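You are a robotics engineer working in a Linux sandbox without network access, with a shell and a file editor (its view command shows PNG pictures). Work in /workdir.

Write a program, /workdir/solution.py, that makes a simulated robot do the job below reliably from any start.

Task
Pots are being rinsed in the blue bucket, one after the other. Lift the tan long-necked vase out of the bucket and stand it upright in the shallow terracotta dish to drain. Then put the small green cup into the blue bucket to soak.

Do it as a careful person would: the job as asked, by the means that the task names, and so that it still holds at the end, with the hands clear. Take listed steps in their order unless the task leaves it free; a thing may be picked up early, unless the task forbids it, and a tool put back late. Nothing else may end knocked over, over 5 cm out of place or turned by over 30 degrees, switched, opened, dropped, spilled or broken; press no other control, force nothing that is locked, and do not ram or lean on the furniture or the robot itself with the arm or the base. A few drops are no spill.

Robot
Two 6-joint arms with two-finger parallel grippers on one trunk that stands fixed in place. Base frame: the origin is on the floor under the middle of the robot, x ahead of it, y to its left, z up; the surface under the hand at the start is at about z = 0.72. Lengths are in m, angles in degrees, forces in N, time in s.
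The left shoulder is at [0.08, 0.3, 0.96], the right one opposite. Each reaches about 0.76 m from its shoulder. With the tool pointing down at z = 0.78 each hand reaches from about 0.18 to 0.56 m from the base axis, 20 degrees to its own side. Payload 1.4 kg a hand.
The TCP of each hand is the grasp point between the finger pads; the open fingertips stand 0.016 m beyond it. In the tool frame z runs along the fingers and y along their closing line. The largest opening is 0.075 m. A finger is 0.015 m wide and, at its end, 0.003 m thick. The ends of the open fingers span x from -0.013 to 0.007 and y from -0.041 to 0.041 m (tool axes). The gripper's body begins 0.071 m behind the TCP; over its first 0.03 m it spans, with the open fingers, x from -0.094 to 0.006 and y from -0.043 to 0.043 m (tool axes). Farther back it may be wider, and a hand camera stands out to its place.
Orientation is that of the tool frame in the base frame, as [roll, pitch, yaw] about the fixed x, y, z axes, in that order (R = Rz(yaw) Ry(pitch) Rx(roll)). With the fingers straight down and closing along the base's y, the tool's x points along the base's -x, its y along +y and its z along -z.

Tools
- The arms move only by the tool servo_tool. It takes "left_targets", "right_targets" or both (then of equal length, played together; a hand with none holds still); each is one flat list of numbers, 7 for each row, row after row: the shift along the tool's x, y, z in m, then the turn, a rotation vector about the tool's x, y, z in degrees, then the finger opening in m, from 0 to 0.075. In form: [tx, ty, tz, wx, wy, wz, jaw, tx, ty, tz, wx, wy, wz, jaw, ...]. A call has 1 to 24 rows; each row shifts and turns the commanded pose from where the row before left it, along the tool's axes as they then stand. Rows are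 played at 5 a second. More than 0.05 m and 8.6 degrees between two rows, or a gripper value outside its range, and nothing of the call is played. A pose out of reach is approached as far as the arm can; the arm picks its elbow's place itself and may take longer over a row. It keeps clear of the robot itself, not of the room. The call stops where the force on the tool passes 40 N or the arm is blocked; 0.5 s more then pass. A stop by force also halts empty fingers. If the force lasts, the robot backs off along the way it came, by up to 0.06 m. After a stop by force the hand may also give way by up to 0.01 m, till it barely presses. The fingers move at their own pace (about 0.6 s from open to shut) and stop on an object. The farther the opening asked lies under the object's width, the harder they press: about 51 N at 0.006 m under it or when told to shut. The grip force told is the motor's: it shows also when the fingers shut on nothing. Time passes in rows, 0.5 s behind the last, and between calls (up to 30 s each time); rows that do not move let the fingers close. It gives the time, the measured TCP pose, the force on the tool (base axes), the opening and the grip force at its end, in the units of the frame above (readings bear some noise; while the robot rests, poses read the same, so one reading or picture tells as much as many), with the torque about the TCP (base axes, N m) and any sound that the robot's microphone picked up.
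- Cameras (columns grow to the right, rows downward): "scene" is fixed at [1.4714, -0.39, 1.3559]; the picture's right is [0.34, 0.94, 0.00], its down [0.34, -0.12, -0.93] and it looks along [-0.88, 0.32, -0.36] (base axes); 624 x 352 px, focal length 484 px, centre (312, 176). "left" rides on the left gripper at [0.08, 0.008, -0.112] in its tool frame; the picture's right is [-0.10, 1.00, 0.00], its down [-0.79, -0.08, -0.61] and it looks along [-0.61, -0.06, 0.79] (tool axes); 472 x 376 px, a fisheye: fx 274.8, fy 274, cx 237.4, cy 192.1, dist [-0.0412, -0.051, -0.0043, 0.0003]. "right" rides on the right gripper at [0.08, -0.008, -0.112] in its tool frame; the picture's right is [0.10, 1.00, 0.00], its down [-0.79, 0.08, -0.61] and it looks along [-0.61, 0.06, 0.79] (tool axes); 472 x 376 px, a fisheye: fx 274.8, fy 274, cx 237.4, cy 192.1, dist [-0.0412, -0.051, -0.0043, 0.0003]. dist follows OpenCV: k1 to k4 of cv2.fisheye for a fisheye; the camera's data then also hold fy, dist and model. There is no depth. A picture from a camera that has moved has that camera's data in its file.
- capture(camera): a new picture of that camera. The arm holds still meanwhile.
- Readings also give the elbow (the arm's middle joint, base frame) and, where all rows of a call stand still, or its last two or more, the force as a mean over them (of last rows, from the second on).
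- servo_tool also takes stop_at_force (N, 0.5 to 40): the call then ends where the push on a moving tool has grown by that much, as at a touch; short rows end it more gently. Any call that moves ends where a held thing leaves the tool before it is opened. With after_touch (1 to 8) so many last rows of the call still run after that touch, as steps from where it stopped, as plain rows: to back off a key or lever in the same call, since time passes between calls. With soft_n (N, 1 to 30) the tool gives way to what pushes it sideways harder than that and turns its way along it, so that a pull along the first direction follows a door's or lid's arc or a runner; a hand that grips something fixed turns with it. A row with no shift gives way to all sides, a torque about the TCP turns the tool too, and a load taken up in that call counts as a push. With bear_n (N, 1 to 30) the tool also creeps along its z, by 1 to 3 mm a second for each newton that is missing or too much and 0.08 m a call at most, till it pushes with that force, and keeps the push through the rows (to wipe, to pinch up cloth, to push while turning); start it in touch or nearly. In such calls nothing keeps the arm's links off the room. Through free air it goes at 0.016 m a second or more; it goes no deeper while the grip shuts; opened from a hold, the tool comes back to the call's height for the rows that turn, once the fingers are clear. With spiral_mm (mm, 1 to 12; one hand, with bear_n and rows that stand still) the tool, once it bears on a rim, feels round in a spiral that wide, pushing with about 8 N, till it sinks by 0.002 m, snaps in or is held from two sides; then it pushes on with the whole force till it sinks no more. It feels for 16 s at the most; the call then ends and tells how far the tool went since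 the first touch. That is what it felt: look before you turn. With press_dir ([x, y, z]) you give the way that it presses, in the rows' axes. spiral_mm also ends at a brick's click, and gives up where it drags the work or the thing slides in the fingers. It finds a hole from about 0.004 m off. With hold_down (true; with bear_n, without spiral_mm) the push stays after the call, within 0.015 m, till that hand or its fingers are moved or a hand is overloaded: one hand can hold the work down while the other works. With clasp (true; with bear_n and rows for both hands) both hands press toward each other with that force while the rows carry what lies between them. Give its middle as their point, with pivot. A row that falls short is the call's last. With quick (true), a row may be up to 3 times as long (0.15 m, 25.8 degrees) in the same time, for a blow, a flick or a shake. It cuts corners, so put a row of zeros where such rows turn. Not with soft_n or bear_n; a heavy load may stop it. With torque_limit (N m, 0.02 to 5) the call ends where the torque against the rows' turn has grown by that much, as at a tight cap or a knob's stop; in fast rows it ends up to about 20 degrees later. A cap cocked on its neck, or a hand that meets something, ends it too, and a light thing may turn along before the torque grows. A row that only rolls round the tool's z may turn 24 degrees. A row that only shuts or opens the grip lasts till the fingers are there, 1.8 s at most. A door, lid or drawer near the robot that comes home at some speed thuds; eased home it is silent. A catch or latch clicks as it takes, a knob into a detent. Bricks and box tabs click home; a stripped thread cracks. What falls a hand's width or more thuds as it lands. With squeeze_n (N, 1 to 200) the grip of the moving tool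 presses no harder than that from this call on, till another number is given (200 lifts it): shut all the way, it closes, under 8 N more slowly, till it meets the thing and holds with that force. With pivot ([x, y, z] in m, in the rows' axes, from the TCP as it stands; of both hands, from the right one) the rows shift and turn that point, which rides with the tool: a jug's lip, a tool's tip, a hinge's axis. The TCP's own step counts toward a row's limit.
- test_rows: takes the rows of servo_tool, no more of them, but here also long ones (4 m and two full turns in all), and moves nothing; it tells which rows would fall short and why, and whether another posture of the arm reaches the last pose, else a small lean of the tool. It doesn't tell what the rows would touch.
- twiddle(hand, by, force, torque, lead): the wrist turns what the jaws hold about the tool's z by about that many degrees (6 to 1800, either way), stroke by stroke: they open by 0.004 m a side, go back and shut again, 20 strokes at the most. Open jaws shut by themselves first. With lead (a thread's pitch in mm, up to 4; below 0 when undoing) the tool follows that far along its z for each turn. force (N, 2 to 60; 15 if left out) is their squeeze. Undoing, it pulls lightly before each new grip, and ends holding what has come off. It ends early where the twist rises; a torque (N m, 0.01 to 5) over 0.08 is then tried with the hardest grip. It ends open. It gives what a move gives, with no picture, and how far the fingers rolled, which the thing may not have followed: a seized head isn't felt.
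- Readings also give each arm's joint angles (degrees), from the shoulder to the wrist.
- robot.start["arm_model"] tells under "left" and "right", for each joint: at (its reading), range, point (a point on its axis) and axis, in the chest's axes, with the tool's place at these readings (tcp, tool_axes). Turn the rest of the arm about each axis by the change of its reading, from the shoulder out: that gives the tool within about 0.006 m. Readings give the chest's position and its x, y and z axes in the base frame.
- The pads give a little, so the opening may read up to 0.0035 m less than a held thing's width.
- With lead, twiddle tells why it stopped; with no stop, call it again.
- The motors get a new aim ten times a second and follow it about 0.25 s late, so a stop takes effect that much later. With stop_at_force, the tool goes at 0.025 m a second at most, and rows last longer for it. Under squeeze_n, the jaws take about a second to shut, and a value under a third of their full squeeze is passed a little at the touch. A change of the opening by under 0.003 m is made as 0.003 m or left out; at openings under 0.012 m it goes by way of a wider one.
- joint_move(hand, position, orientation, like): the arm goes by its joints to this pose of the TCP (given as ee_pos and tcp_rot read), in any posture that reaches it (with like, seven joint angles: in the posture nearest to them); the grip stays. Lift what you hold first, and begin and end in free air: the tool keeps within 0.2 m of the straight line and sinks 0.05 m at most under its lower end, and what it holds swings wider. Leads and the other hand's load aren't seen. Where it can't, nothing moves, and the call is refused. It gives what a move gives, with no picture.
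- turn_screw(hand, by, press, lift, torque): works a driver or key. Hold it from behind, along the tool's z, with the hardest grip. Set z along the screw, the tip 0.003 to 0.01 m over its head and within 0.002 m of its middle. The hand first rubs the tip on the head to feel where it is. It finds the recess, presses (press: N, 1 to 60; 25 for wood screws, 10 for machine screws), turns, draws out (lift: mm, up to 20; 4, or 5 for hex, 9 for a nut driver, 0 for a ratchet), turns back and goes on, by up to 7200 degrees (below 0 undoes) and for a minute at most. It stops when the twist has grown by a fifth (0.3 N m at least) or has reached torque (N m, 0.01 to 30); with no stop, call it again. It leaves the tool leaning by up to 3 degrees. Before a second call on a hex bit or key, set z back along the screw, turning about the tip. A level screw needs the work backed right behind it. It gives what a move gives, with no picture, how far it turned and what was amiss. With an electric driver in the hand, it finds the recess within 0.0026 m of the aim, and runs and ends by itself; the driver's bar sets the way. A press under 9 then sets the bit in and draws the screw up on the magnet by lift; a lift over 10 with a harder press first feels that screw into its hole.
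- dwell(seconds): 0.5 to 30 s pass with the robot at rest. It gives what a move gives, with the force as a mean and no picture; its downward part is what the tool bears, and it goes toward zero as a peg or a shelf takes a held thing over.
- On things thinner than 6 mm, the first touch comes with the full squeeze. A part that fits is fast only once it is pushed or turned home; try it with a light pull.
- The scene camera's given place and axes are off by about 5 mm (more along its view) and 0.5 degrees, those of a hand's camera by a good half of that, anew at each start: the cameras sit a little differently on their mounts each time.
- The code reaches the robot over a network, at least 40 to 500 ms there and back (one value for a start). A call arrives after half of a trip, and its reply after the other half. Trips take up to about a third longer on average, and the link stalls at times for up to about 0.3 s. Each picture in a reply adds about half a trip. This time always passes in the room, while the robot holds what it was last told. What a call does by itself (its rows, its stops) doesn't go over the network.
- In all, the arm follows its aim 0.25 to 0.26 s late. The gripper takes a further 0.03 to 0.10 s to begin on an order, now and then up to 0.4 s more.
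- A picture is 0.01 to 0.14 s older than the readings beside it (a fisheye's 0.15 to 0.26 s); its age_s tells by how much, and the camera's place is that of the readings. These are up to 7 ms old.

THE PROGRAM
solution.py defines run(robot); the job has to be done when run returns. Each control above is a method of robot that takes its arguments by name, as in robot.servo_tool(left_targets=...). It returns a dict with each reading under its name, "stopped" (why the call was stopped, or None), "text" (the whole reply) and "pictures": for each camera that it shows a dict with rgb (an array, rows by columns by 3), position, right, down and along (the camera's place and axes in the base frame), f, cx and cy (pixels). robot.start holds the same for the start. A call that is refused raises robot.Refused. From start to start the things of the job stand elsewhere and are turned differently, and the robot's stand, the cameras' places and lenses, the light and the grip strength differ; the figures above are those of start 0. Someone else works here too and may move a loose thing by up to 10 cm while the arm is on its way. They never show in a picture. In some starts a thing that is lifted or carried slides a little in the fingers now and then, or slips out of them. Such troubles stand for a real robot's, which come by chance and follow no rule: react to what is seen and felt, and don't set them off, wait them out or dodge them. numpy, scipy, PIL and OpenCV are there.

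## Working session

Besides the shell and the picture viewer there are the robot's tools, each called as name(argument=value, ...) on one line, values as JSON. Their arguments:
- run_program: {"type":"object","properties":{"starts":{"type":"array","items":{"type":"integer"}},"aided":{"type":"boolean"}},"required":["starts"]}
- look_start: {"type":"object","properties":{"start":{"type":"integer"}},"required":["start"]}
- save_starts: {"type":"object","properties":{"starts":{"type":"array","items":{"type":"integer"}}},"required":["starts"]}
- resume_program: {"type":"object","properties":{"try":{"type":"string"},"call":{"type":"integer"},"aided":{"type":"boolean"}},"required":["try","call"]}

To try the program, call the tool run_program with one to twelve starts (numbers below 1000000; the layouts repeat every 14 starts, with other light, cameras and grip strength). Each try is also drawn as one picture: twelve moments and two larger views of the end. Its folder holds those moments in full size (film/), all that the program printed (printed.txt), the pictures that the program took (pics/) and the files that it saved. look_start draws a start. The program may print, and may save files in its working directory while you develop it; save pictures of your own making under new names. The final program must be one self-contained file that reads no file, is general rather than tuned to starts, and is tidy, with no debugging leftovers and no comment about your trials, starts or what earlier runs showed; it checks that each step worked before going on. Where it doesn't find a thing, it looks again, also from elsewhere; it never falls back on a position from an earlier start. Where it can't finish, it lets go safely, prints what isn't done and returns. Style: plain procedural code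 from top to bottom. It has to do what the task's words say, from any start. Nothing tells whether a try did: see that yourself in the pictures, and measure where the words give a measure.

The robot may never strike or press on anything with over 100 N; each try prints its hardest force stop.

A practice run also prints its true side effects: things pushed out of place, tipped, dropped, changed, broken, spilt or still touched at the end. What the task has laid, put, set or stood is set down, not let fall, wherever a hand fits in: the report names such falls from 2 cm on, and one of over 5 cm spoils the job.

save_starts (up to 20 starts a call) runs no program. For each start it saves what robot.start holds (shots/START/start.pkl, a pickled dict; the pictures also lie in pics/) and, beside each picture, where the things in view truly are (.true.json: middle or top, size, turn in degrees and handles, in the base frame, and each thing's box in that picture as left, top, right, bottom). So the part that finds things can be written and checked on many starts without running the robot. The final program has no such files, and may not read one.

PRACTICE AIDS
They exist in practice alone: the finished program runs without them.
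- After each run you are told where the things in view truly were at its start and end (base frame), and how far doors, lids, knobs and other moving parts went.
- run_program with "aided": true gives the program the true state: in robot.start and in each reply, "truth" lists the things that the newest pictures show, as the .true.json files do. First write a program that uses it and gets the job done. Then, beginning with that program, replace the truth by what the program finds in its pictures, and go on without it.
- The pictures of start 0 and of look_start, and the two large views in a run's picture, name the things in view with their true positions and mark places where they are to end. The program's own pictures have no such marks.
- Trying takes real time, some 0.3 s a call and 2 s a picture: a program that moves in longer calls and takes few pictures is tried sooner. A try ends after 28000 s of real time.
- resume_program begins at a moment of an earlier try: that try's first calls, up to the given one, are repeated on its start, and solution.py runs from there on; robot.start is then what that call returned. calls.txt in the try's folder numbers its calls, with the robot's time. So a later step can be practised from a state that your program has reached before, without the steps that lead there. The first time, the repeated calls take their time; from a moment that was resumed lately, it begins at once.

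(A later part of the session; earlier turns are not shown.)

run_program(starts=[87,88,89,90,91,92,93,94,95,96,97,98])

```text
start 87: the program ran to its end; ended at 533 s after 271 calls; force stops 0; side effects: none; picture: runs/056_start87/film.png
truly, at the start (base frame, m): long-necked vase middle [0.55, 0.07, 0.829], turned -90.0 degrees; terracotta dish middle [0.606, 0.384, 0.74], turned 15.0 degrees; green cup middle [0.651, -0.124, 0.751], turned 56.0 degrees; small slop tub middle [0.55, 0.072, 0.795], turned -90.0 degrees; wooden rib middle [0.533, -0.347, 0.723], turned -90.0 degrees; wooden modeling stick middle [0.695, -0.338, 0.724], turned -85.0 degrees; rubber kidney rib middle [0.729, -0.18, 0.723], turned -110.0 degrees; water pail middle [0.778, 0.408, 0.907], turned -90.0 degrees; banding wheel head middle [0.83, -0.368, 0.796], turned to -0.0 degrees (shut 0.0, open 360.0)
truly, at the end (base frame, m): long-necked vase middle [0.602, 0.386, 0.831], turned -57.0 degrees; terracotta dish middle [0.606, 0.384, 0.74], turned 15.0 degrees; green cup middle [0.747, -0.105, 0.743], turned 110.0 degrees; small slop tub middle [0.55, 0.072, 0.795], turned -90.0 degrees; wooden rib middle [0.533, -0.347, 0.723], turned -90.0 degrees
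truly, parts that move: banding wheel head turns from 0 (shut) to 360 (open) degrees: -0 at the start, -0 to -0 on the way, -0 at the end; wheel speed knob turns from 0 (shut) to 200 (open) degrees: 0 at the start, 0 to 0 on the way, 0 at the end; wheel direction switch turns from 14 (shut) to -14 (open) degrees: 14 at the start, 14 to 14 on the way, 14 at the end; wheel power switch turns from 14 (shut) to -14 (open) degrees: 14 at the start, 14 to 14 on the way, 14 at the end; mister trigger turns from 0 (shut) to 20 (open) degrees: -0 at the start, -0 to -0 on the way, -0 at the end
Not done: the vase stands in the dish, but the cup is not seen in the bucket.

start 88: the program ran to its end; ended at 490 s after 230 calls; force stops 0; side effects: slop tub was pushed out of place; picture: runs/056_start88/film.png
truly, at the start (base frame, m): long-necked vase middle [0.55, 0.01, 0.829], turned -90.0 degrees; terracotta dish middle [0.491, 0.226, 0.74], turned -75.0 degrees; green cup middle [0.689, -0.122, 0.751], turned 138.0 degrees; small slop tub middle [0.55, 0.012, 0.795], turned -90.0 degrees; wooden rib middle [0.533, -0.407, 0.723], turned -90.0 degrees; wooden modeling stick middle [0.695, -0.398, 0.724], turned -85.0 degrees; rubber kidney rib middle [0.729, -0.24, 0.723], turned -110.0 degrees; water pail middle [0.778, 0.358, 0.907], turned -90.0 degrees; throwing sponge middle [0.73, -0.04, 0.732]
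truly, at the end (base frame, m): long-necked vase middle [0.494, 0.24, 0.831], turned -67.0 degrees; terracotta dish middle [0.491, 0.226, 0.74], turned -75.0 degrees; green cup middle [0.655, -0.034, 0.744], turned -171.0 degrees; small slop tub middle [0.55, -0.043, 0.795], turned -145.0 degrees; wooden rib middle [0.533, -0.407, 0.723], turned -90.0 degrees
truly, parts that move: wheel speed knob turns from 0 (shut) to 200 (open) degrees: 0 at the start, 0 to 0 on the way, 0 at the end; banding wheel head turns from 0 (shut) to 360 (open) degrees: -0 at the start, -0 to -0 on the way, -0 at the end
Not done: the vase stands in the dish, but the cup is not seen in the bucket.

start 89: the program ran to its end; ended at 165 s after 138 calls; force stops 0; side effects: none; picture: runs/056_start89/film.png
truly, at the start (base frame, m): long-necked vase middle [0.433, -0.082, 0.829], turned -90.0 degrees; terracotta dish middle [0.481, 0.129, 0.74], turned 19.0 degrees; green cup middle [0.603, -0.163, 0.751], turned -121.0 degrees; small slop tub middle [0.433, -0.08, 0.795], turned -90.0 degrees; wooden rib middle [0.416, -0.499, 0.723], turned -90.0 degrees; rubber kidney rib middle [0.612, -0.332, 0.723], turned -110.0 degrees; wooden modeling stick middle [0.578, -0.49, 0.724], turned -85.0 degrees; water pail middle [0.728, 0.308, 0.907], turned -90.0 degrees; throwing sponge middle [0.68, -0.09, 0.732]; banding wheel head middle [0.713, -0.52, 0.796], turned to -0.0 degrees (shut 0.0, open 360.0); wheel speed knob middle [0.722, 0.515, 0.836], turned to 0.0 degrees (shut 0.0, open 200.0); banding wheel middle [0.713, -0.52, 0.749], turned -90.0 degrees; wheel direction switch middle [0.703, 0.597, 0.828], turned to 14.0 degrees (shut 14.0, open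 -14.0)
truly, at the end (base frame, m): long-necked vase middle [0.478, 0.134, 0.831], turned -66.0 degrees; terracotta dish middle [0.481, 0.129, 0.74], turned 19.0 degrees; green cup middle [0.45, -0.068, 0.755], turned -115.0 degrees; small slop tub middle [0.433, -0.08, 0.795], turned -90.0 degrees; wooden rib middle [0.416, -0.499, 0.723], turned -90.0 degrees; wooden modeling stick middle [0.578, -0.49, 0.724], turned -85.0 degrees; rubber kidney rib middle [0.612, -0.332, 0.723], turned -110.0 degrees; water pail middle [0.728, 0.308, 0.907], turned -90.0 degrees
truly, parts that move: banding wheel head turns from 0 (shut) to 360 (open) degrees: -0 at the start, -0 to -0 on the way, -0 at the end; wheel speed knob turns from 0 (shut) to 200 (open) degrees: 0 at the start, 0 to 0 on the way, 0 at the end; wheel direction switch turns from 14 (shut) to -14 (open) degrees: 14 at the start, 14 to 14 on the way, 14 at the end
Done.

start 90: the program ran to its end; ended at 452 s after 274 calls; force stops 0; side effects: spilled 14 ml or g; something was spilt; picture: runs/056_start90/film.png
truly, at the start (base frame, m): long-necked vase middle [0.5, 0.01, 0.829], turned -90.0 degrees; terracotta dish middle [0.475, 0.401, 0.74], turned -107.0 degrees; green cup middle [0.604, -0.227, 0.751], turned 82.0 degrees; small slop tub middle [0.5, 0.012, 0.795], turned -90.0 degrees; wooden rib middle [0.483, -0.407, 0.723], turned -90.0 degrees; wooden modeling stick middle [0.645, -0.398, 0.724], turned -85.0 degrees; rubber kidney rib middle [0.679, -0.24, 0.723], turned -110.0 degrees; water pail middle [0.728, 0.358, 0.907], turned -90.0 degrees; banding wheel head middle [0.78, -0.428, 0.796], turned to -0.0 degrees (shut 0.0, open 360.0); throwing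 sponge middle [0.68, -0.04, 0.732]; wheel speed knob middle [0.722, 0.565, 0.836], turned to 0.0 degrees (shut 0.0, open 200.0); banding wheel middle [0.78, -0.428, 0.749], turned -90.0 degrees
truly, at the end (base frame, m): long-necked vase middle [0.471, 0.396, 0.831], turned 26.0 degrees; terracotta dish middle [0.475, 0.401, 0.74], turned -107.0 degrees; green cup middle [0.49, 0.046, 0.755], turned 101.0 degrees; small slop tub middle [0.479, 0.038, 0.795], turned -96.0 degrees; wooden rib middle [0.483, -0.407, 0.723], turned -90.0 degrees; water pail middle [0.728, 0.358, 0.907], turned -90.0 degrees
truly, parts that move: banding wheel head turns from 0 (shut) to 360 (open) degrees: -0 at the start, -0 to -0 on the way, -0 at the end; wheel speed knob turns from 0 (shut) to 200 (open) degrees: 0 at the start, 0 to 0 on the way, 0 at the end; wheel direction switch turns from 14 (shut) to -14 (open) degrees: 14 at the start, 14 to 14 on the way, 14 at the end; wheel power switch turns from 14 (shut) to -14 (open) degrees: 14 at the start, 14 to 14 on the way, 14 at the end; mister trigger turns from 0 (shut) to 20 (open) degrees: -0 at the start, -0 to -0 on the way, -0 at the end
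Done.

start 91: the program ran to its end; ended at 161 s after 135 calls; force stops 0; side effects: none; picture: runs/056_start91/film.png
truly, at the start (base frame, m): long-necked vase middle [0.384, 0.018, 0.829], turned -90.0 degrees; terracotta dish middle [0.414, 0.227, 0.74], turned -80.0 degrees; green cup middle [0.563, -0.106, 0.751], turned 11.0 degrees; small slop tub middle [0.384, 0.02, 0.795], turned -90.0 degrees; wooden rib middle [0.367, -0.399, 0.723], turned -90.0 degrees; wooden modeling stick middle [0.529, -0.39, 0.724], turned -85.0 degrees; rubber kidney rib middle [0.563, -0.232, 0.723], turned -110.0 degrees; water pail middle [0.678, 0.408, 0.907], turned -90.0 degrees; banding wheel head middle [0.664, -0.42, 0.796], turned to -0.0 degrees (shut 0.0, open 360.0); banding wheel middle [0.664, -0.42, 0.749], turned -90.0 degrees; throwing sponge middle [0.63, 0.01, 0.732]; small porcelain lump middle [0.75, 0.151, 0.75]; wheel speed knob middle [0.672, 0.615, 0.836], turned to 0.0 degrees (shut 0.0, open 200.0); mister trigger middle [0.765, -0.517, 0.865], turned to -0.0 degrees (shut 0.0, open 20.0)
truly, at the end (base frame, m): long-necked vase middle [0.418, 0.235, 0.831], turned -59.0 degrees; terracotta dish middle [0.414, 0.227, 0.74], turned -80.0 degrees; green cup middle [0.395, 0.032, 0.755], turned 32.0 degrees; small slop tub middle [0.384, 0.02, 0.795], turned -90.0 degrees; wooden rib middle [0.367, -0.399, 0.723], turned -90.0 degrees; wooden modeling stick middle [0.529, -0.39, 0.724], turned -85.0 degrees; water pail middle [0.678, 0.408, 0.907], turned -90.0 degrees; rubber kidney rib middle [0.563, -0.232, 0.723], turned -110.0 degrees; banding wheel head middle [0.664, -0.42, 0.796], turned to -0.0 degrees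 (shut 0.0, open 360.0)
truly, parts that move: banding wheel head turns from 0 (shut) to 360 (open) degrees: -0 at the start, -0 to -0 on the way, -0 at the end; wheel speed knob turns from 0 (shut) to 200 (open) degrees: 0 at the start, 0 to 0 on the way, 0 at the end; mister trigger turns from 0 (shut) to 20 (open) degrees: -0 at the start, -0 to -0 on the way, -0 at the end
Done.

start 92: the program ran to its end; ended at 181 s after 148 calls; force stops 0; side effects: none; picture: runs/056_start92/film.png
truly, at the start (base frame, m): long-necked vase middle [0.441, -0.032, 0.829], turned -90.0 degrees; terracotta dish middle [0.465, 0.188, 0.74], turned -29.0 degrees; green cup middle [0.68, -0.141, 0.751], turned 72.0 degrees; small slop tub middle [0.441, -0.03, 0.795], turned -90.0 degrees; wooden rib middle [0.424, -0.449, 0.723], turned -90.0 degrees; rubber kidney rib middle [0.62, -0.282, 0.723], turned -110.0 degrees; wooden modeling stick middle [0.586, -0.44, 0.724], turned -85.0 degrees; water pail middle [0.728, 0.358, 0.907], turned -90.0 degrees; banding wheel head middle [0.721, -0.47, 0.796], turned to -0.0 degrees (shut 0.0, open 360.0); banding wheel middle [0.721, -0.47, 0.749], turned -90.0 degrees; throwing sponge middle [0.68, -0.04, 0.732]; wheel speed knob middle [0.722, 0.565, 0.836], turned to 0.0 degrees (shut 0.0, open 200.0)
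truly, at the end (base frame, m): long-necked vase middle [0.466, 0.193, 0.831], turned -63.0 degrees; terracotta dish middle [0.465, 0.188, 0.74], turned -29.0 degrees; green cup middle [0.451, -0.026, 0.755], turned 92.0 degrees; small slop tub middle [0.435, -0.037, 0.795], turned -90.0 degrees; wooden rib middle [0.424, -0.449, 0.723], turned -90.0 degrees; wooden modeling stick middle [0.586, -0.44, 0.724], turned -85.0 degrees; rubber kidney rib middle [0.62, -0.282, 0.723], turned -110.0 degrees; water pail middle [0.728, 0.358, 0.907], turned -90.0 degrees
truly, parts that move: banding wheel head turns from 0 (shut) to 360 (open) degrees: -0 at the start, -0 to -0 on the way, -0 at the end; wheel speed knob turns from 0 (shut) to 200 (open) degrees: 0 at the start, 0 to 0 on the way, 0 at the end; mister trigger turns from 0 (shut) to 20 (open) degrees: -0 at the start, -0 to -0 on the way, -0 at the end; clay scale tare button slides from 0 (shut) to 2 (open) mm: -0 at the start, -0 to -0 on the way, -0 at the end
Done.

start 93: the program ran to its end; ended at 187 s after 144 calls; force stops 0; side effects: none; picture: runs/056_start93/film.png
truly, at the start (base frame, m): long-necked vase middle [0.442, -0.032, 0.829], turned -90.0 degrees; terracotta dish middle [0.571, 0.198, 0.74], turned -57.0 degrees; green cup middle [0.612, -0.182, 0.751], turned 45.0 degrees; small slop tub middle [0.442, -0.03, 0.795], turned -90.0 degrees; wooden rib middle [0.425, -0.449, 0.723], turned -90.0 degrees; rubber kidney rib middle [0.621, -0.282, 0.723], turned -110.0 degrees; wooden modeling stick middle [0.587, -0.44, 0.724], turned -85.0 degrees; water pail middle [0.728, 0.358, 0.907], turned -90.0 degrees; banding wheel head middle [0.722, -0.47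, 0.796], turned to -0.0 degrees (shut 0.0, open 360.0); banding wheel middle [0.722, -0.47, 0.749], turned -90.0 degrees; throwing sponge middle [0.68, -0.04, 0.732]; wheel speed knob middle [0.722, 0.565, 0.836], turned to 0.0 degrees (shut 0.0, open 200.0)
truly, at the end (base frame, m): long-necked vase middle [0.564, 0.201, 0.831], turned -61.0 degrees; terracotta dish middle [0.571, 0.198, 0.74], turned -57.0 degrees; green cup middle [0.459, -0.017, 0.755], turned 64.0 degrees; small slop tub middle [0.446, -0.027, 0.795], turned -90.0 degrees; wooden rib middle [0.425, -0.449, 0.723], turned -90.0 degrees; wooden modeling stick middle [0.587, -0.44, 0.724], turned -85.0 degrees
truly, parts that move: banding wheel head turns from 0 (shut) to 360 (open) degrees: -0 at the start, -0 to -0 on the way, -0 at the end; wheel speed knob turns from 0 (shut) to 200 (open) degrees: 0 at the start, 0 to 0 on the way, 0 at the end; mister trigger turns from 0 (shut) to 20 (open) degrees: -0 at the start, -0 to -0 on the way, -0 at the end
Done.

start 94: the program ran to its end; ended at 230 s after 150 calls; force stops 0; side effects: none; picture: runs/056_start94/film.png
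truly, at the start (base frame, m): long-necked vase middle [0.416, -0.032, 0.829], turned -90.0 degrees; terracotta dish middle [0.499, 0.264, 0.74], turned -53.0 degrees; green cup middle [0.564, -0.145, 0.751], turned 74.0 degrees; small slop tub middle [0.416, -0.03, 0.795], turned -90.0 degrees; wooden rib middle [0.399, -0.449, 0.723], turned -90.0 degrees; rubber kidney rib middle [0.595, -0.282, 0.723], turned -110.0 degrees; wooden modeling stick middle [0.561, -0.44, 0.724], turned -85.0 degrees; water pail middle [0.678, 0.358, 0.907], turned -90.0 degrees; banding wheel head middle [0.696, -0.47, 0.796], turned to -0.0 degrees (shut 0.0, open 360.0); banding wheel middle [0.696, -0.47, 0.749], turned -90.0 degrees; throwing sponge middle [0.63, -0.04, 0.732]; wheel speed knob middle [0.672, 0.565, 0.836], turned to 0.0 degrees (shut 0.0, open 200.0); small porcelain lump middle [0.75, 0.101, 0.75]; wheel direction switch middle [0.653, 0.647, 0.828], turned to 14.0 degrees (shut 14.0, open -14.0)
truly, at the end (base frame, m): long-necked vase middle [0.488, 0.264, 0.831], turned -52.0 degrees; terracotta dish middle [0.499, 0.264, 0.74], turned -53.0 degrees; small slop tub middle [0.421, -0.03, 0.795], turned -90.0 degrees; wooden rib middle [0.399, -0.449, 0.723], turned -90.0 degrees; wooden modeling stick middle [0.561, -0.44, 0.724], turned -85.0 degrees; water pail middle [0.678, 0.358, 0.907], turned -90.0 degrees; rubber kidney rib middle [0.595, -0.282, 0.723], turned -110.0 degrees
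truly, parts that move: banding wheel head turns from 0 (shut) to 360 (open) degrees: -0 at the start, -0 to -0 on the way, -0 at the end; wheel speed knob turns from 0 (shut) to 200 (open) degrees: 0 at the start, 0 to 0 on the way, 0 at the end; wheel direction switch turns from 14 (shut) to -14 (open) degrees: 14 at the start, 14 to 14 on the way, 14 at the end
Done.

start 95: the program ran to its end; ended at 178 s after 137 calls; force stops 0; side effects: none; picture: runs/056_start95/film.png
truly, at the start (base frame, m): long-necked vase middle [0.45, -0.035, 0.829], turned -90.0 degrees; terracotta dish middle [0.489, 0.305, 0.74], turned 57.0 degrees; green cup middle [0.568, -0.155, 0.751], turned -172.0 degrees; small slop tub middle [0.45, -0.033, 0.795], turned -90.0 degrees; wooden rib middle [0.433, -0.452, 0.723], turned -90.0 degrees; rubber kidney rib middle [0.629, -0.285, 0.723], turned -110.0 degrees; water pail middle [0.678, 0.308, 0.907], turned -90.0 degrees; wooden modeling stick middle [0.595, -0.443, 0.724], turned -85.0 degrees; throwing sponge middle [0.63, -0.09, 0.732]; wheel speed knob middle [0.672, 0.515, 0.836], turned to 0.0 degrees (shut 0.0, open 200.0); banding wheel head middle [0.73, -0.473, 0.796], turned to -0.0 degrees (shut 0.0, open 360.0); wheel direction switch middle [0.653, 0.597, 0.828], turned to 14.0 degrees (shut 14.0, open -14.0); banding wheel middle [0.73, -0.473, 0.749], turned -90.0 degrees; wheel power switch middle [0.638, 0.656, 0.828], turned to 14.0 degrees (shut 14.0, open -14.0)
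truly, at the end (base frame, m): long-necked vase middle [0.486, 0.304, 0.831], turned -48.0 degrees; terracotta dish middle [0.489, 0.305, 0.74], turned 57.0 degrees; small slop tub middle [0.448, -0.035, 0.795], turned -90.0 degrees; wooden rib middle [0.433, -0.452, 0.723], turned -90.0 degrees; water pail middle [0.678, 0.308, 0.907], turned -90.0 degrees; wooden modeling stick middle [0.595, -0.443, 0.724], turned -85.0 degrees; wheel speed knob middle [0.672, 0.515, 0.836], turned to 0.0 degrees (shut 0.0, open 200.0)
truly, parts that move: wheel speed knob turns from 0 (shut) to 200 (open) degrees: 0 at the start, 0 to 0 on the way, 0 at the end; banding wheel head turns from 0 (shut) to 360 (open) degrees: -0 at the start, -0 to -0 on the way, -0 at the end; wheel direction switch turns from 14 (shut) to -14 (open) degrees: 14 at the start, 14 to 14 on the way, 14 at the end; wheel power switch turns from 14 (shut) to -14 (open) degrees: 14 at the start, 14 to 14 on the way, 14 at the end
Done.

start 96: the program ran to its end; ended at 170 s after 140 calls; force stops 0; side effects: none; picture: runs/056_start96/film.png
truly, at the start (base frame, m): long-necked vase middle [0.5, 0.02, 0.829], turned -90.0 degrees; terracotta dish middle [0.519, 0.24, 0.74], turned -163.0 degrees; green cup middle [0.609, -0.227, 0.751], turned 95.0 degrees; small slop tub middle [0.5, 0.022, 0.795], turned -90.0 degrees; wooden rib middle [0.483, -0.397, 0.723], turned -90.0 degrees; wooden modeling stick middle [0.645, -0.388, 0.724], turned -85.0 degrees; rubber kidney rib middle [0.679, -0.23, 0.723], turned -110.0 degrees; water pail middle [0.728, 0.358, 0.907], turned -90.0 degrees; banding wheel head middle [0.78, -0.418, 0.796], turned to -0.0 degrees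 (shut 0.0, open 360.0); throwing sponge middle [0.68, -0.04, 0.732]; wheel speed knob middle [0.722, 0.565, 0.836], turned to 0.0 degrees (shut 0.0, open 200.0); banding wheel middle [0.78, -0.418, 0.749], turned -90.0 degrees
truly, at the end (base frame, m): long-necked vase middle [0.521, 0.239, 0.831], turned -65.0 degrees; terracotta dish middle [0.519, 0.24, 0.74], turned -163.0 degrees; green cup middle [0.516, 0.031, 0.755], turned 130.0 degrees; small slop tub middle [0.502, 0.021, 0.795], turned -90.0 degrees; wooden rib middle [0.483, -0.397, 0.723], turned -90.0 degrees; water pail middle [0.728, 0.358, 0.907], turned -90.0 degrees
truly, parts that move: banding wheel head turns from 0 (shut) to 360 (open) degrees: -0 at the start, -0 to -0 on the way, -0 at the end; wheel speed knob turns from 0 (shut) to 200 (open) degrees: 0 at the start, 0 to 0 on the way, 0 at the end; mister trigger turns from 0 (shut) to 20 (open) degrees: -0 at the start, -0 to -0 on the way, -0 at the end
Done.

start 97: the program ran to its end; ended at 187 s after 150 calls; force stops 0; side effects: none; picture: runs/056_start97/film.png
truly, at the start (base frame, m): long-necked vase middle [0.5, -0.01, 0.829], turned -90.0 degrees; terracotta dish middle [0.595, 0.199, 0.74], turned -97.0 degrees; green cup middle [0.618, -0.117, 0.751], turned -3.0 degrees; small slop tub middle [0.5, -0.008, 0.795], turned -90.0 degrees; wooden rib middle [0.483, -0.427, 0.723], turned -90.0 degrees; wooden modeling stick middle [0.645, -0.418, 0.724], turned -85.0 degrees; rubber kidney rib middle [0.679, -0.26, 0.723], turned -110.0 degrees; water pail middle [0.728, 0.358, 0.907], turned -90.0 degrees; throwing sponge middle [0.68, -0.04, 0.732]; wheel speed knob middle [0.722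, 0.565, 0.836], turned to 0.0 degrees (shut 0.0, open 200.0); banding wheel head middle [0.78, -0.448, 0.796], turned to -0.0 degrees (shut 0.0, open 360.0); banding wheel middle [0.78, -0.448, 0.749], turned -90.0 degrees
truly, at the end (base frame, m): long-necked vase middle [0.582, 0.198, 0.831], turned -58.0 degrees; terracotta dish middle [0.595, 0.199, 0.74], turned -97.0 degrees; small slop tub middle [0.5, -0.009, 0.795], turned -92.0 degrees; wooden rib middle [0.483, -0.427, 0.723], turned -90.0 degrees
truly, parts that move: wheel speed knob turns from 0 (shut) to 200 (open) degrees: 0 at the start, 0 to 0 on the way, 0 at the end; banding wheel head turns from 0 (shut) to 360 (open) degrees: -0 at the start, -0 to -0 on the way, -0 at the end; clay scale tare button slides from 0 (shut) to 2 (open) mm: -0 at the start, -0 to -0 on the way, -0 at the end
Done.

start 98: the program ran to its end; ended at 197 s after 145 calls; force stops 0; side effects: none; picture: runs/056_start98/film.png
truly, at the start (base frame, m): long-necked vase middle [0.439, -0.032, 0.829], turned -90.0 degrees; terracotta dish middle [0.471, 0.285, 0.74], turned -75.0 degrees; green cup middle [0.608, -0.14, 0.751], turned -13.0 degrees; small slop tub middle [0.439, -0.03, 0.795], turned -90.0 degrees; wooden rib middle [0.422, -0.449, 0.723], turned -90.0 degrees; rubber kidney rib middle [0.618, -0.282, 0.723], turned -110.0 degrees; wooden modeling stick middle [0.584, -0.44, 0.724], turned -85.0 degrees; water pail middle [0.728, 0.358, 0.907], turned -90.0 degrees; banding wheel head middle [0.719, -0.47, 0.796], turned to -0.0 degrees (shut 0.0, open 360.0); banding wheel middle [0.719, -0.47, 0.749], turned -90.0 degrees; throwing sponge middle [0.68, -0.04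, 0.732]; wheel speed knob middle [0.722, 0.565, 0.836], turned to 0.0 degrees (shut 0.0, open 200.0)
truly, at the end (base frame, m): long-necked vase middle [0.476, 0.289, 0.831], turned -49.0 degrees; terracotta dish middle [0.471, 0.285, 0.74], turned -75.0 degrees; green cup middle [0.456, -0.019, 0.755], turned 19.0 degrees; small slop tub middle [0.44, -0.031, 0.795], turned -90.0 degrees; wooden rib middle [0.422, -0.449, 0.723], turned -90.0 degrees; wooden modeling stick middle [0.584, -0.44, 0.724], turned -85.0 degrees; rubber kidney rib middle [0.618, -0.282, 0.723], turned -110.0 degrees; water pail middle [0.728, 0.358, 0.907], turned -90.0 degrees
truly, parts that move: banding wheel head turns from 0 (shut) to 360 (open) degrees: -0 at the start, -0 to -0 on the way, -0 at the end; wheel speed knob turns from 0 (shut) to 200 (open) degrees: 0 at the start, 0 to 0 on the way, 0 at the end; wheel direction switch turns from 14 (shut) to -14 (open) degrees: 14 at the start, 14 to 14 on the way, 14 at the end
Done.
```

View /workdir/runs/056_start87/film.png

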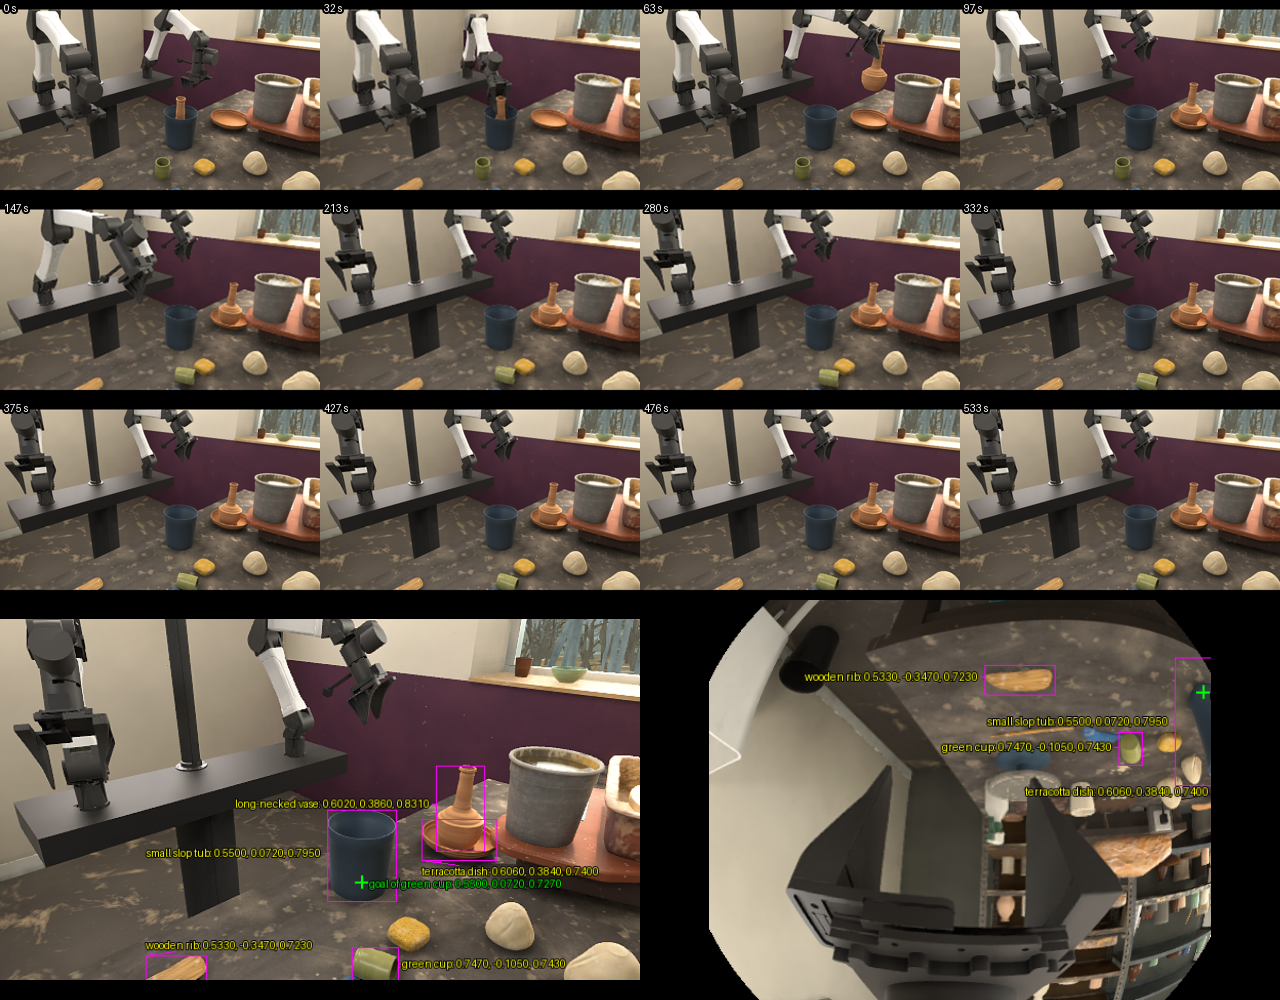

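View /workdir/runs/056_start88/film.png

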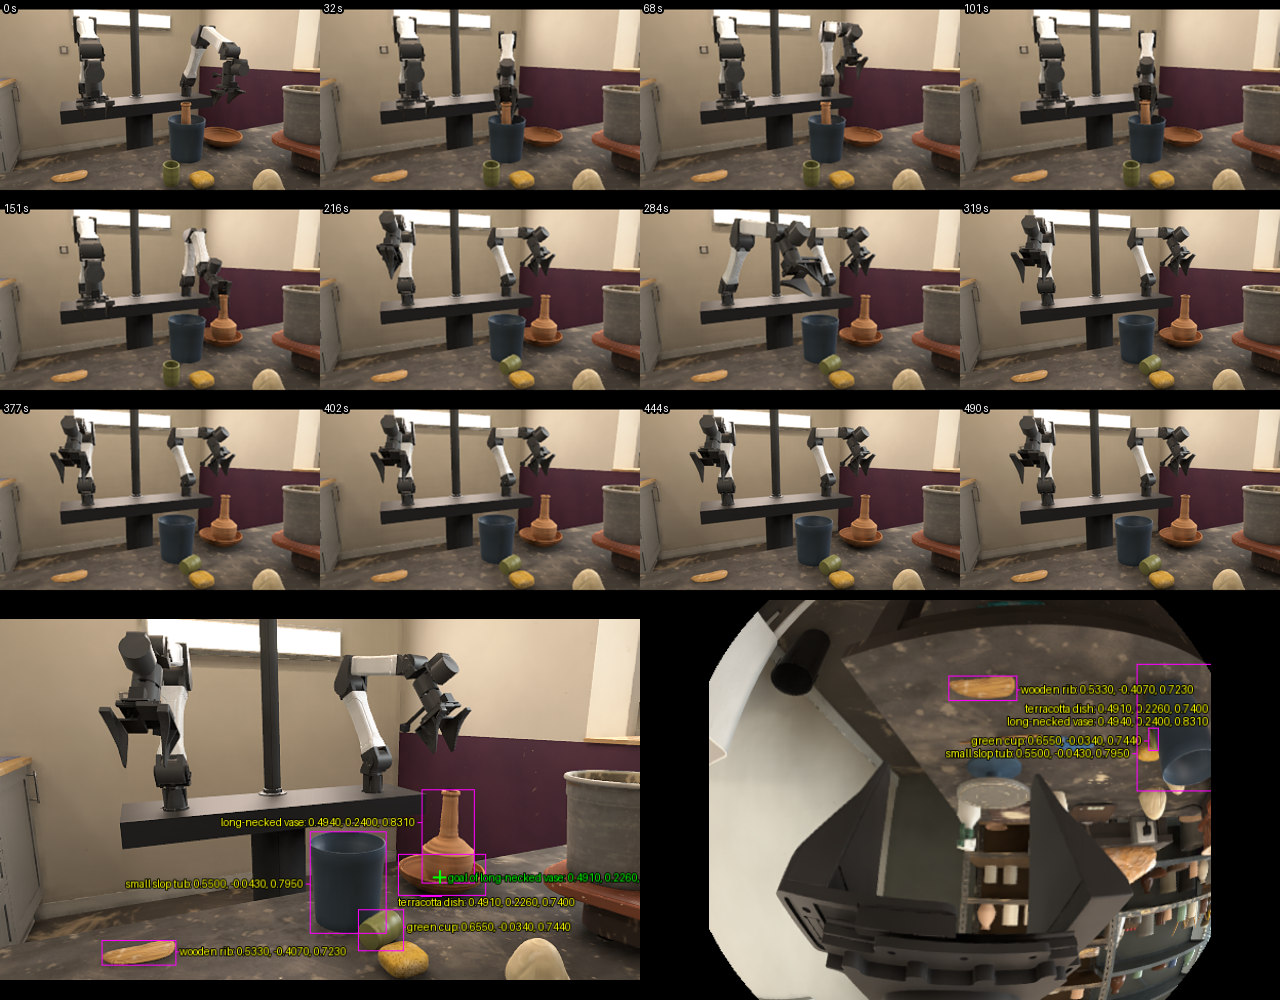

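View /workdir/runs/056_start90/film.png

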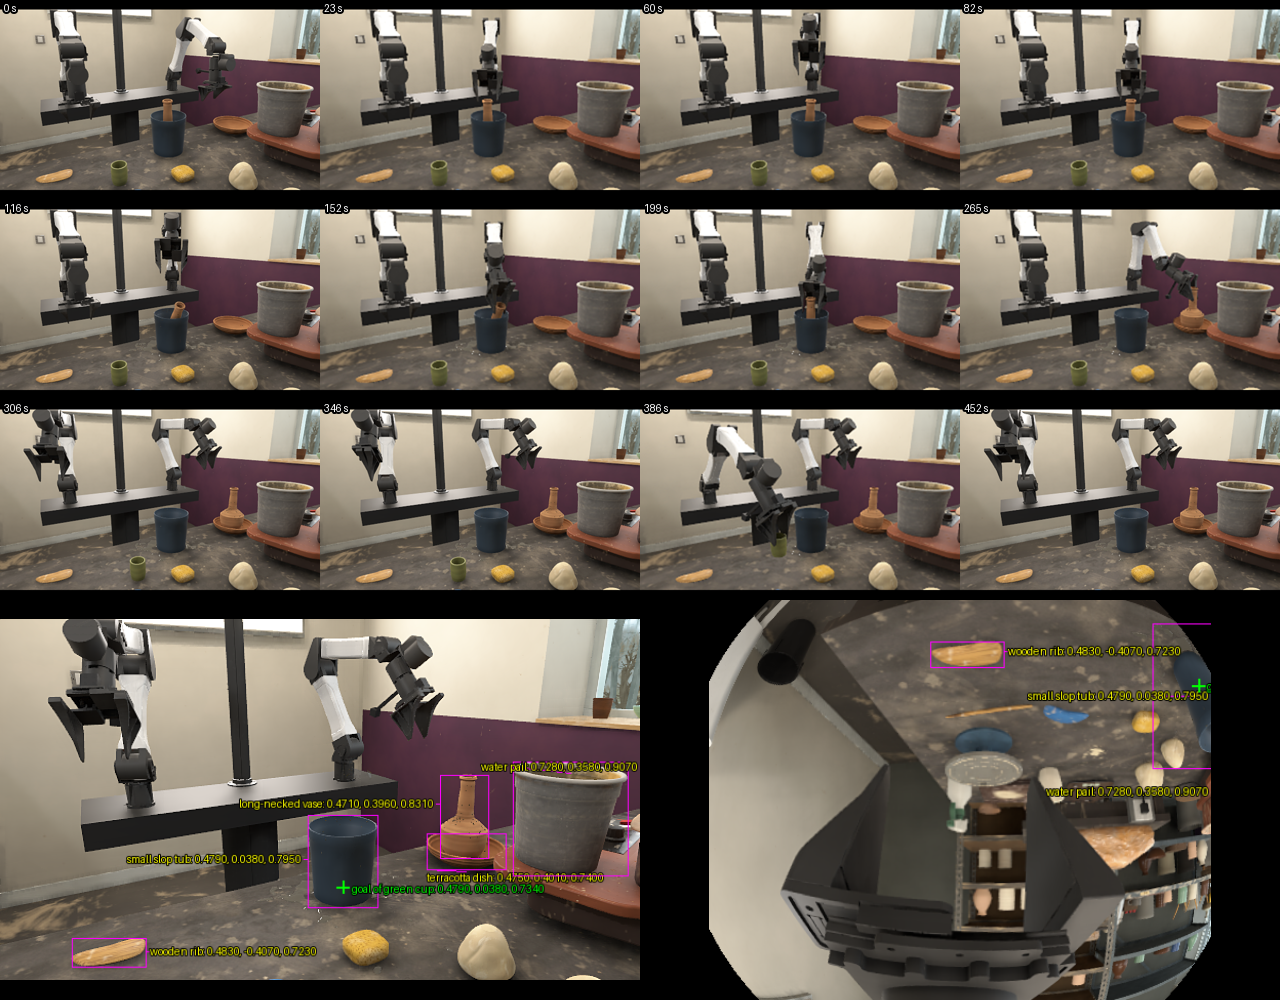

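```bash
cd /workdir; md5sum solution.py dev/main.py; ls runs/056_start87; sed -n 1,12p runs/056_start87/calls.txt | cut -c1-200; ls runs/056_start87/pics | head -5
```

```text
0e2be24adc07e35f63d839d55c201e60  solution.py
0e2be24adc07e35f63d839d55c201e60  dev/main.py
calls.txt
film
film.png
pics
printed.txt
solution.py
1 0.3 s capture
2 1.1 s capture
3 4.8 s servo_tool
4 6.9 s servo_tool
5 7.0 s capture
6 7.5 s capture
7 10.6 s servo_tool
8 10.8 s capture
9 14.7 s servo_tool
10 14.9 s capture
11 17.5 s servo_tool
12 18.6 s servo_tool
000_left.json
000_left.png
000_right.json
000_right.png
000_scene.json
```

```bash
cd /workdir && cat > dev/sheet.py <<'E'
import sys,glob,os,cv2,numpy as np
run,a,b,out=sys.argv[1],int(sys.argv[2]),int(sys.argv[3]),sys.argv[4]
fs=[f for f in sorted(glob.glob(run+'/pics/*.png')) if a<=int(os.path.basename(f)[:3])<=b]
ims=[]
for f in fs:
    im=cv2.resize(cv2.imread(f),(330,263)); cv2.putText(im,os.path.basename(f)[:-4],(4,16),0,0.55,(0,255,255),2); ims.append(im)
while len(ims)%4: ims.append(ims[0]*0)
cv2.imwrite(out,np.vstack([np.hstack(ims[i:i+4]) for i in range(0,len(ims),4)]))
print(len(fs))
E
ls runs/056_start87/pics | grep png | tr '\n' ' ' | cut -c1-1500; echo; ls runs/056_start88/pics | grep png | tr '\n' ' ' | cut -c1-1500; echo; cat runs/056_start87/pics/001_*.json | head -c 700
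```

```text
000_left.png 000_right.png 000_scene.png 001_scene.png 002_scene.png 006_left.png 007_scene.png 009_left.png 012_left.png 015_left.png 018_left.png 036_left.png 039_left.png 041_left.png 043_left.png 046_left.png 048_left.png 050_left.png 053_left.png 058_left.png 059_scene.png 061_left.png 062_scene.png 086_left.png 089_scene.png 090_scene.png 093_right.png 097_right.png 101_right.png 103_right.png 115_right.png 121_scene.png 122_scene.png 126_right.png 130_right.png 132_right.png 134_right.png 138_right.png 148_scene.png 149_scene.png 152_right.png 156_right.png 162_scene.png 163_scene.png 165_right.png 171_right.png 174_right.png 176_right.png 187_right.png 204_scene.png 205_scene.png 207_right.png 212_right.png 214_right.png 216_right.png 225_scene.png 226_scene.png 228_right.png 231_right.png 233_right.png 235_right.png 239_right.png 245_scene.png 246_scene.png 248_right.png 253_right.png 256_right.png 258_right.png 267_scene.png 268_scene.png 270_right.png 274_right.png 277_right.png 279_right.png 281_right.png 289_scene.png 290_scene.png 292_right.png 294_scene.png 295_scene.png 297_right.png 301_right.png 304_right.png 

000_left.png 000_right.png 000_scene.png 001_scene.png 002_scene.png 006_left.png 007_scene.png 009_left.png 012_left.png 015_left.png 018_left.png 040_left.png 042_left.png 055_scene.png 056_scene.png 060_left.png 061_scene.png 063_left.png 066_left.png 069_left.png 072_left.png 094_left.png 096_left.png 098_left.png 101_left.png 103_left.png 105_left.png 108_left.png 110_left.png 114_left.png 115_scene.png 118_left.png 119_scene.png 140_left.png 142_scene.png 143_scene.png 148_right.png 150_right.png 154_right.png 157_right.png 168_right.png 171_right.png 173_right.png 179_scene.png 180_scene.png 184_right.png 190_right.png 196_scene.png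 197_scene.png 199_right.png 206_right.png 211_scene.png 212_scene.png 214_right.png 217_scene.png 218_scene.png 220_right.png 224_right.png 229_scene.png 230_scene.png 232_right.png 235_scene.png 236_scene.png 238_right.png 241_scene.png 242_scene.png 244_right.png 252_right.png 257_scene.png 258_scene.png 260_right.png 262_scene.png 263_scene.png 265_right.png 

{"position": [1.0784, -0.533, 1.2646], "right": [0.6741, 0.7386, 0.0], "down": [0.2897, -0.2644, -0.9198], "along": [-0.6794, 0.6201, -0.3923], "f": 421.4, "cx": 312.0, "cy": 176.0, "age_s": 0.082}
```

```bash
cd /workdir && python dev/sheet.py runs/056_start87 90 190 /tmp/s87.png; python dev/sheet.py runs/056_start88 143 230 /tmp/s88.png
```

```text
24
25
```

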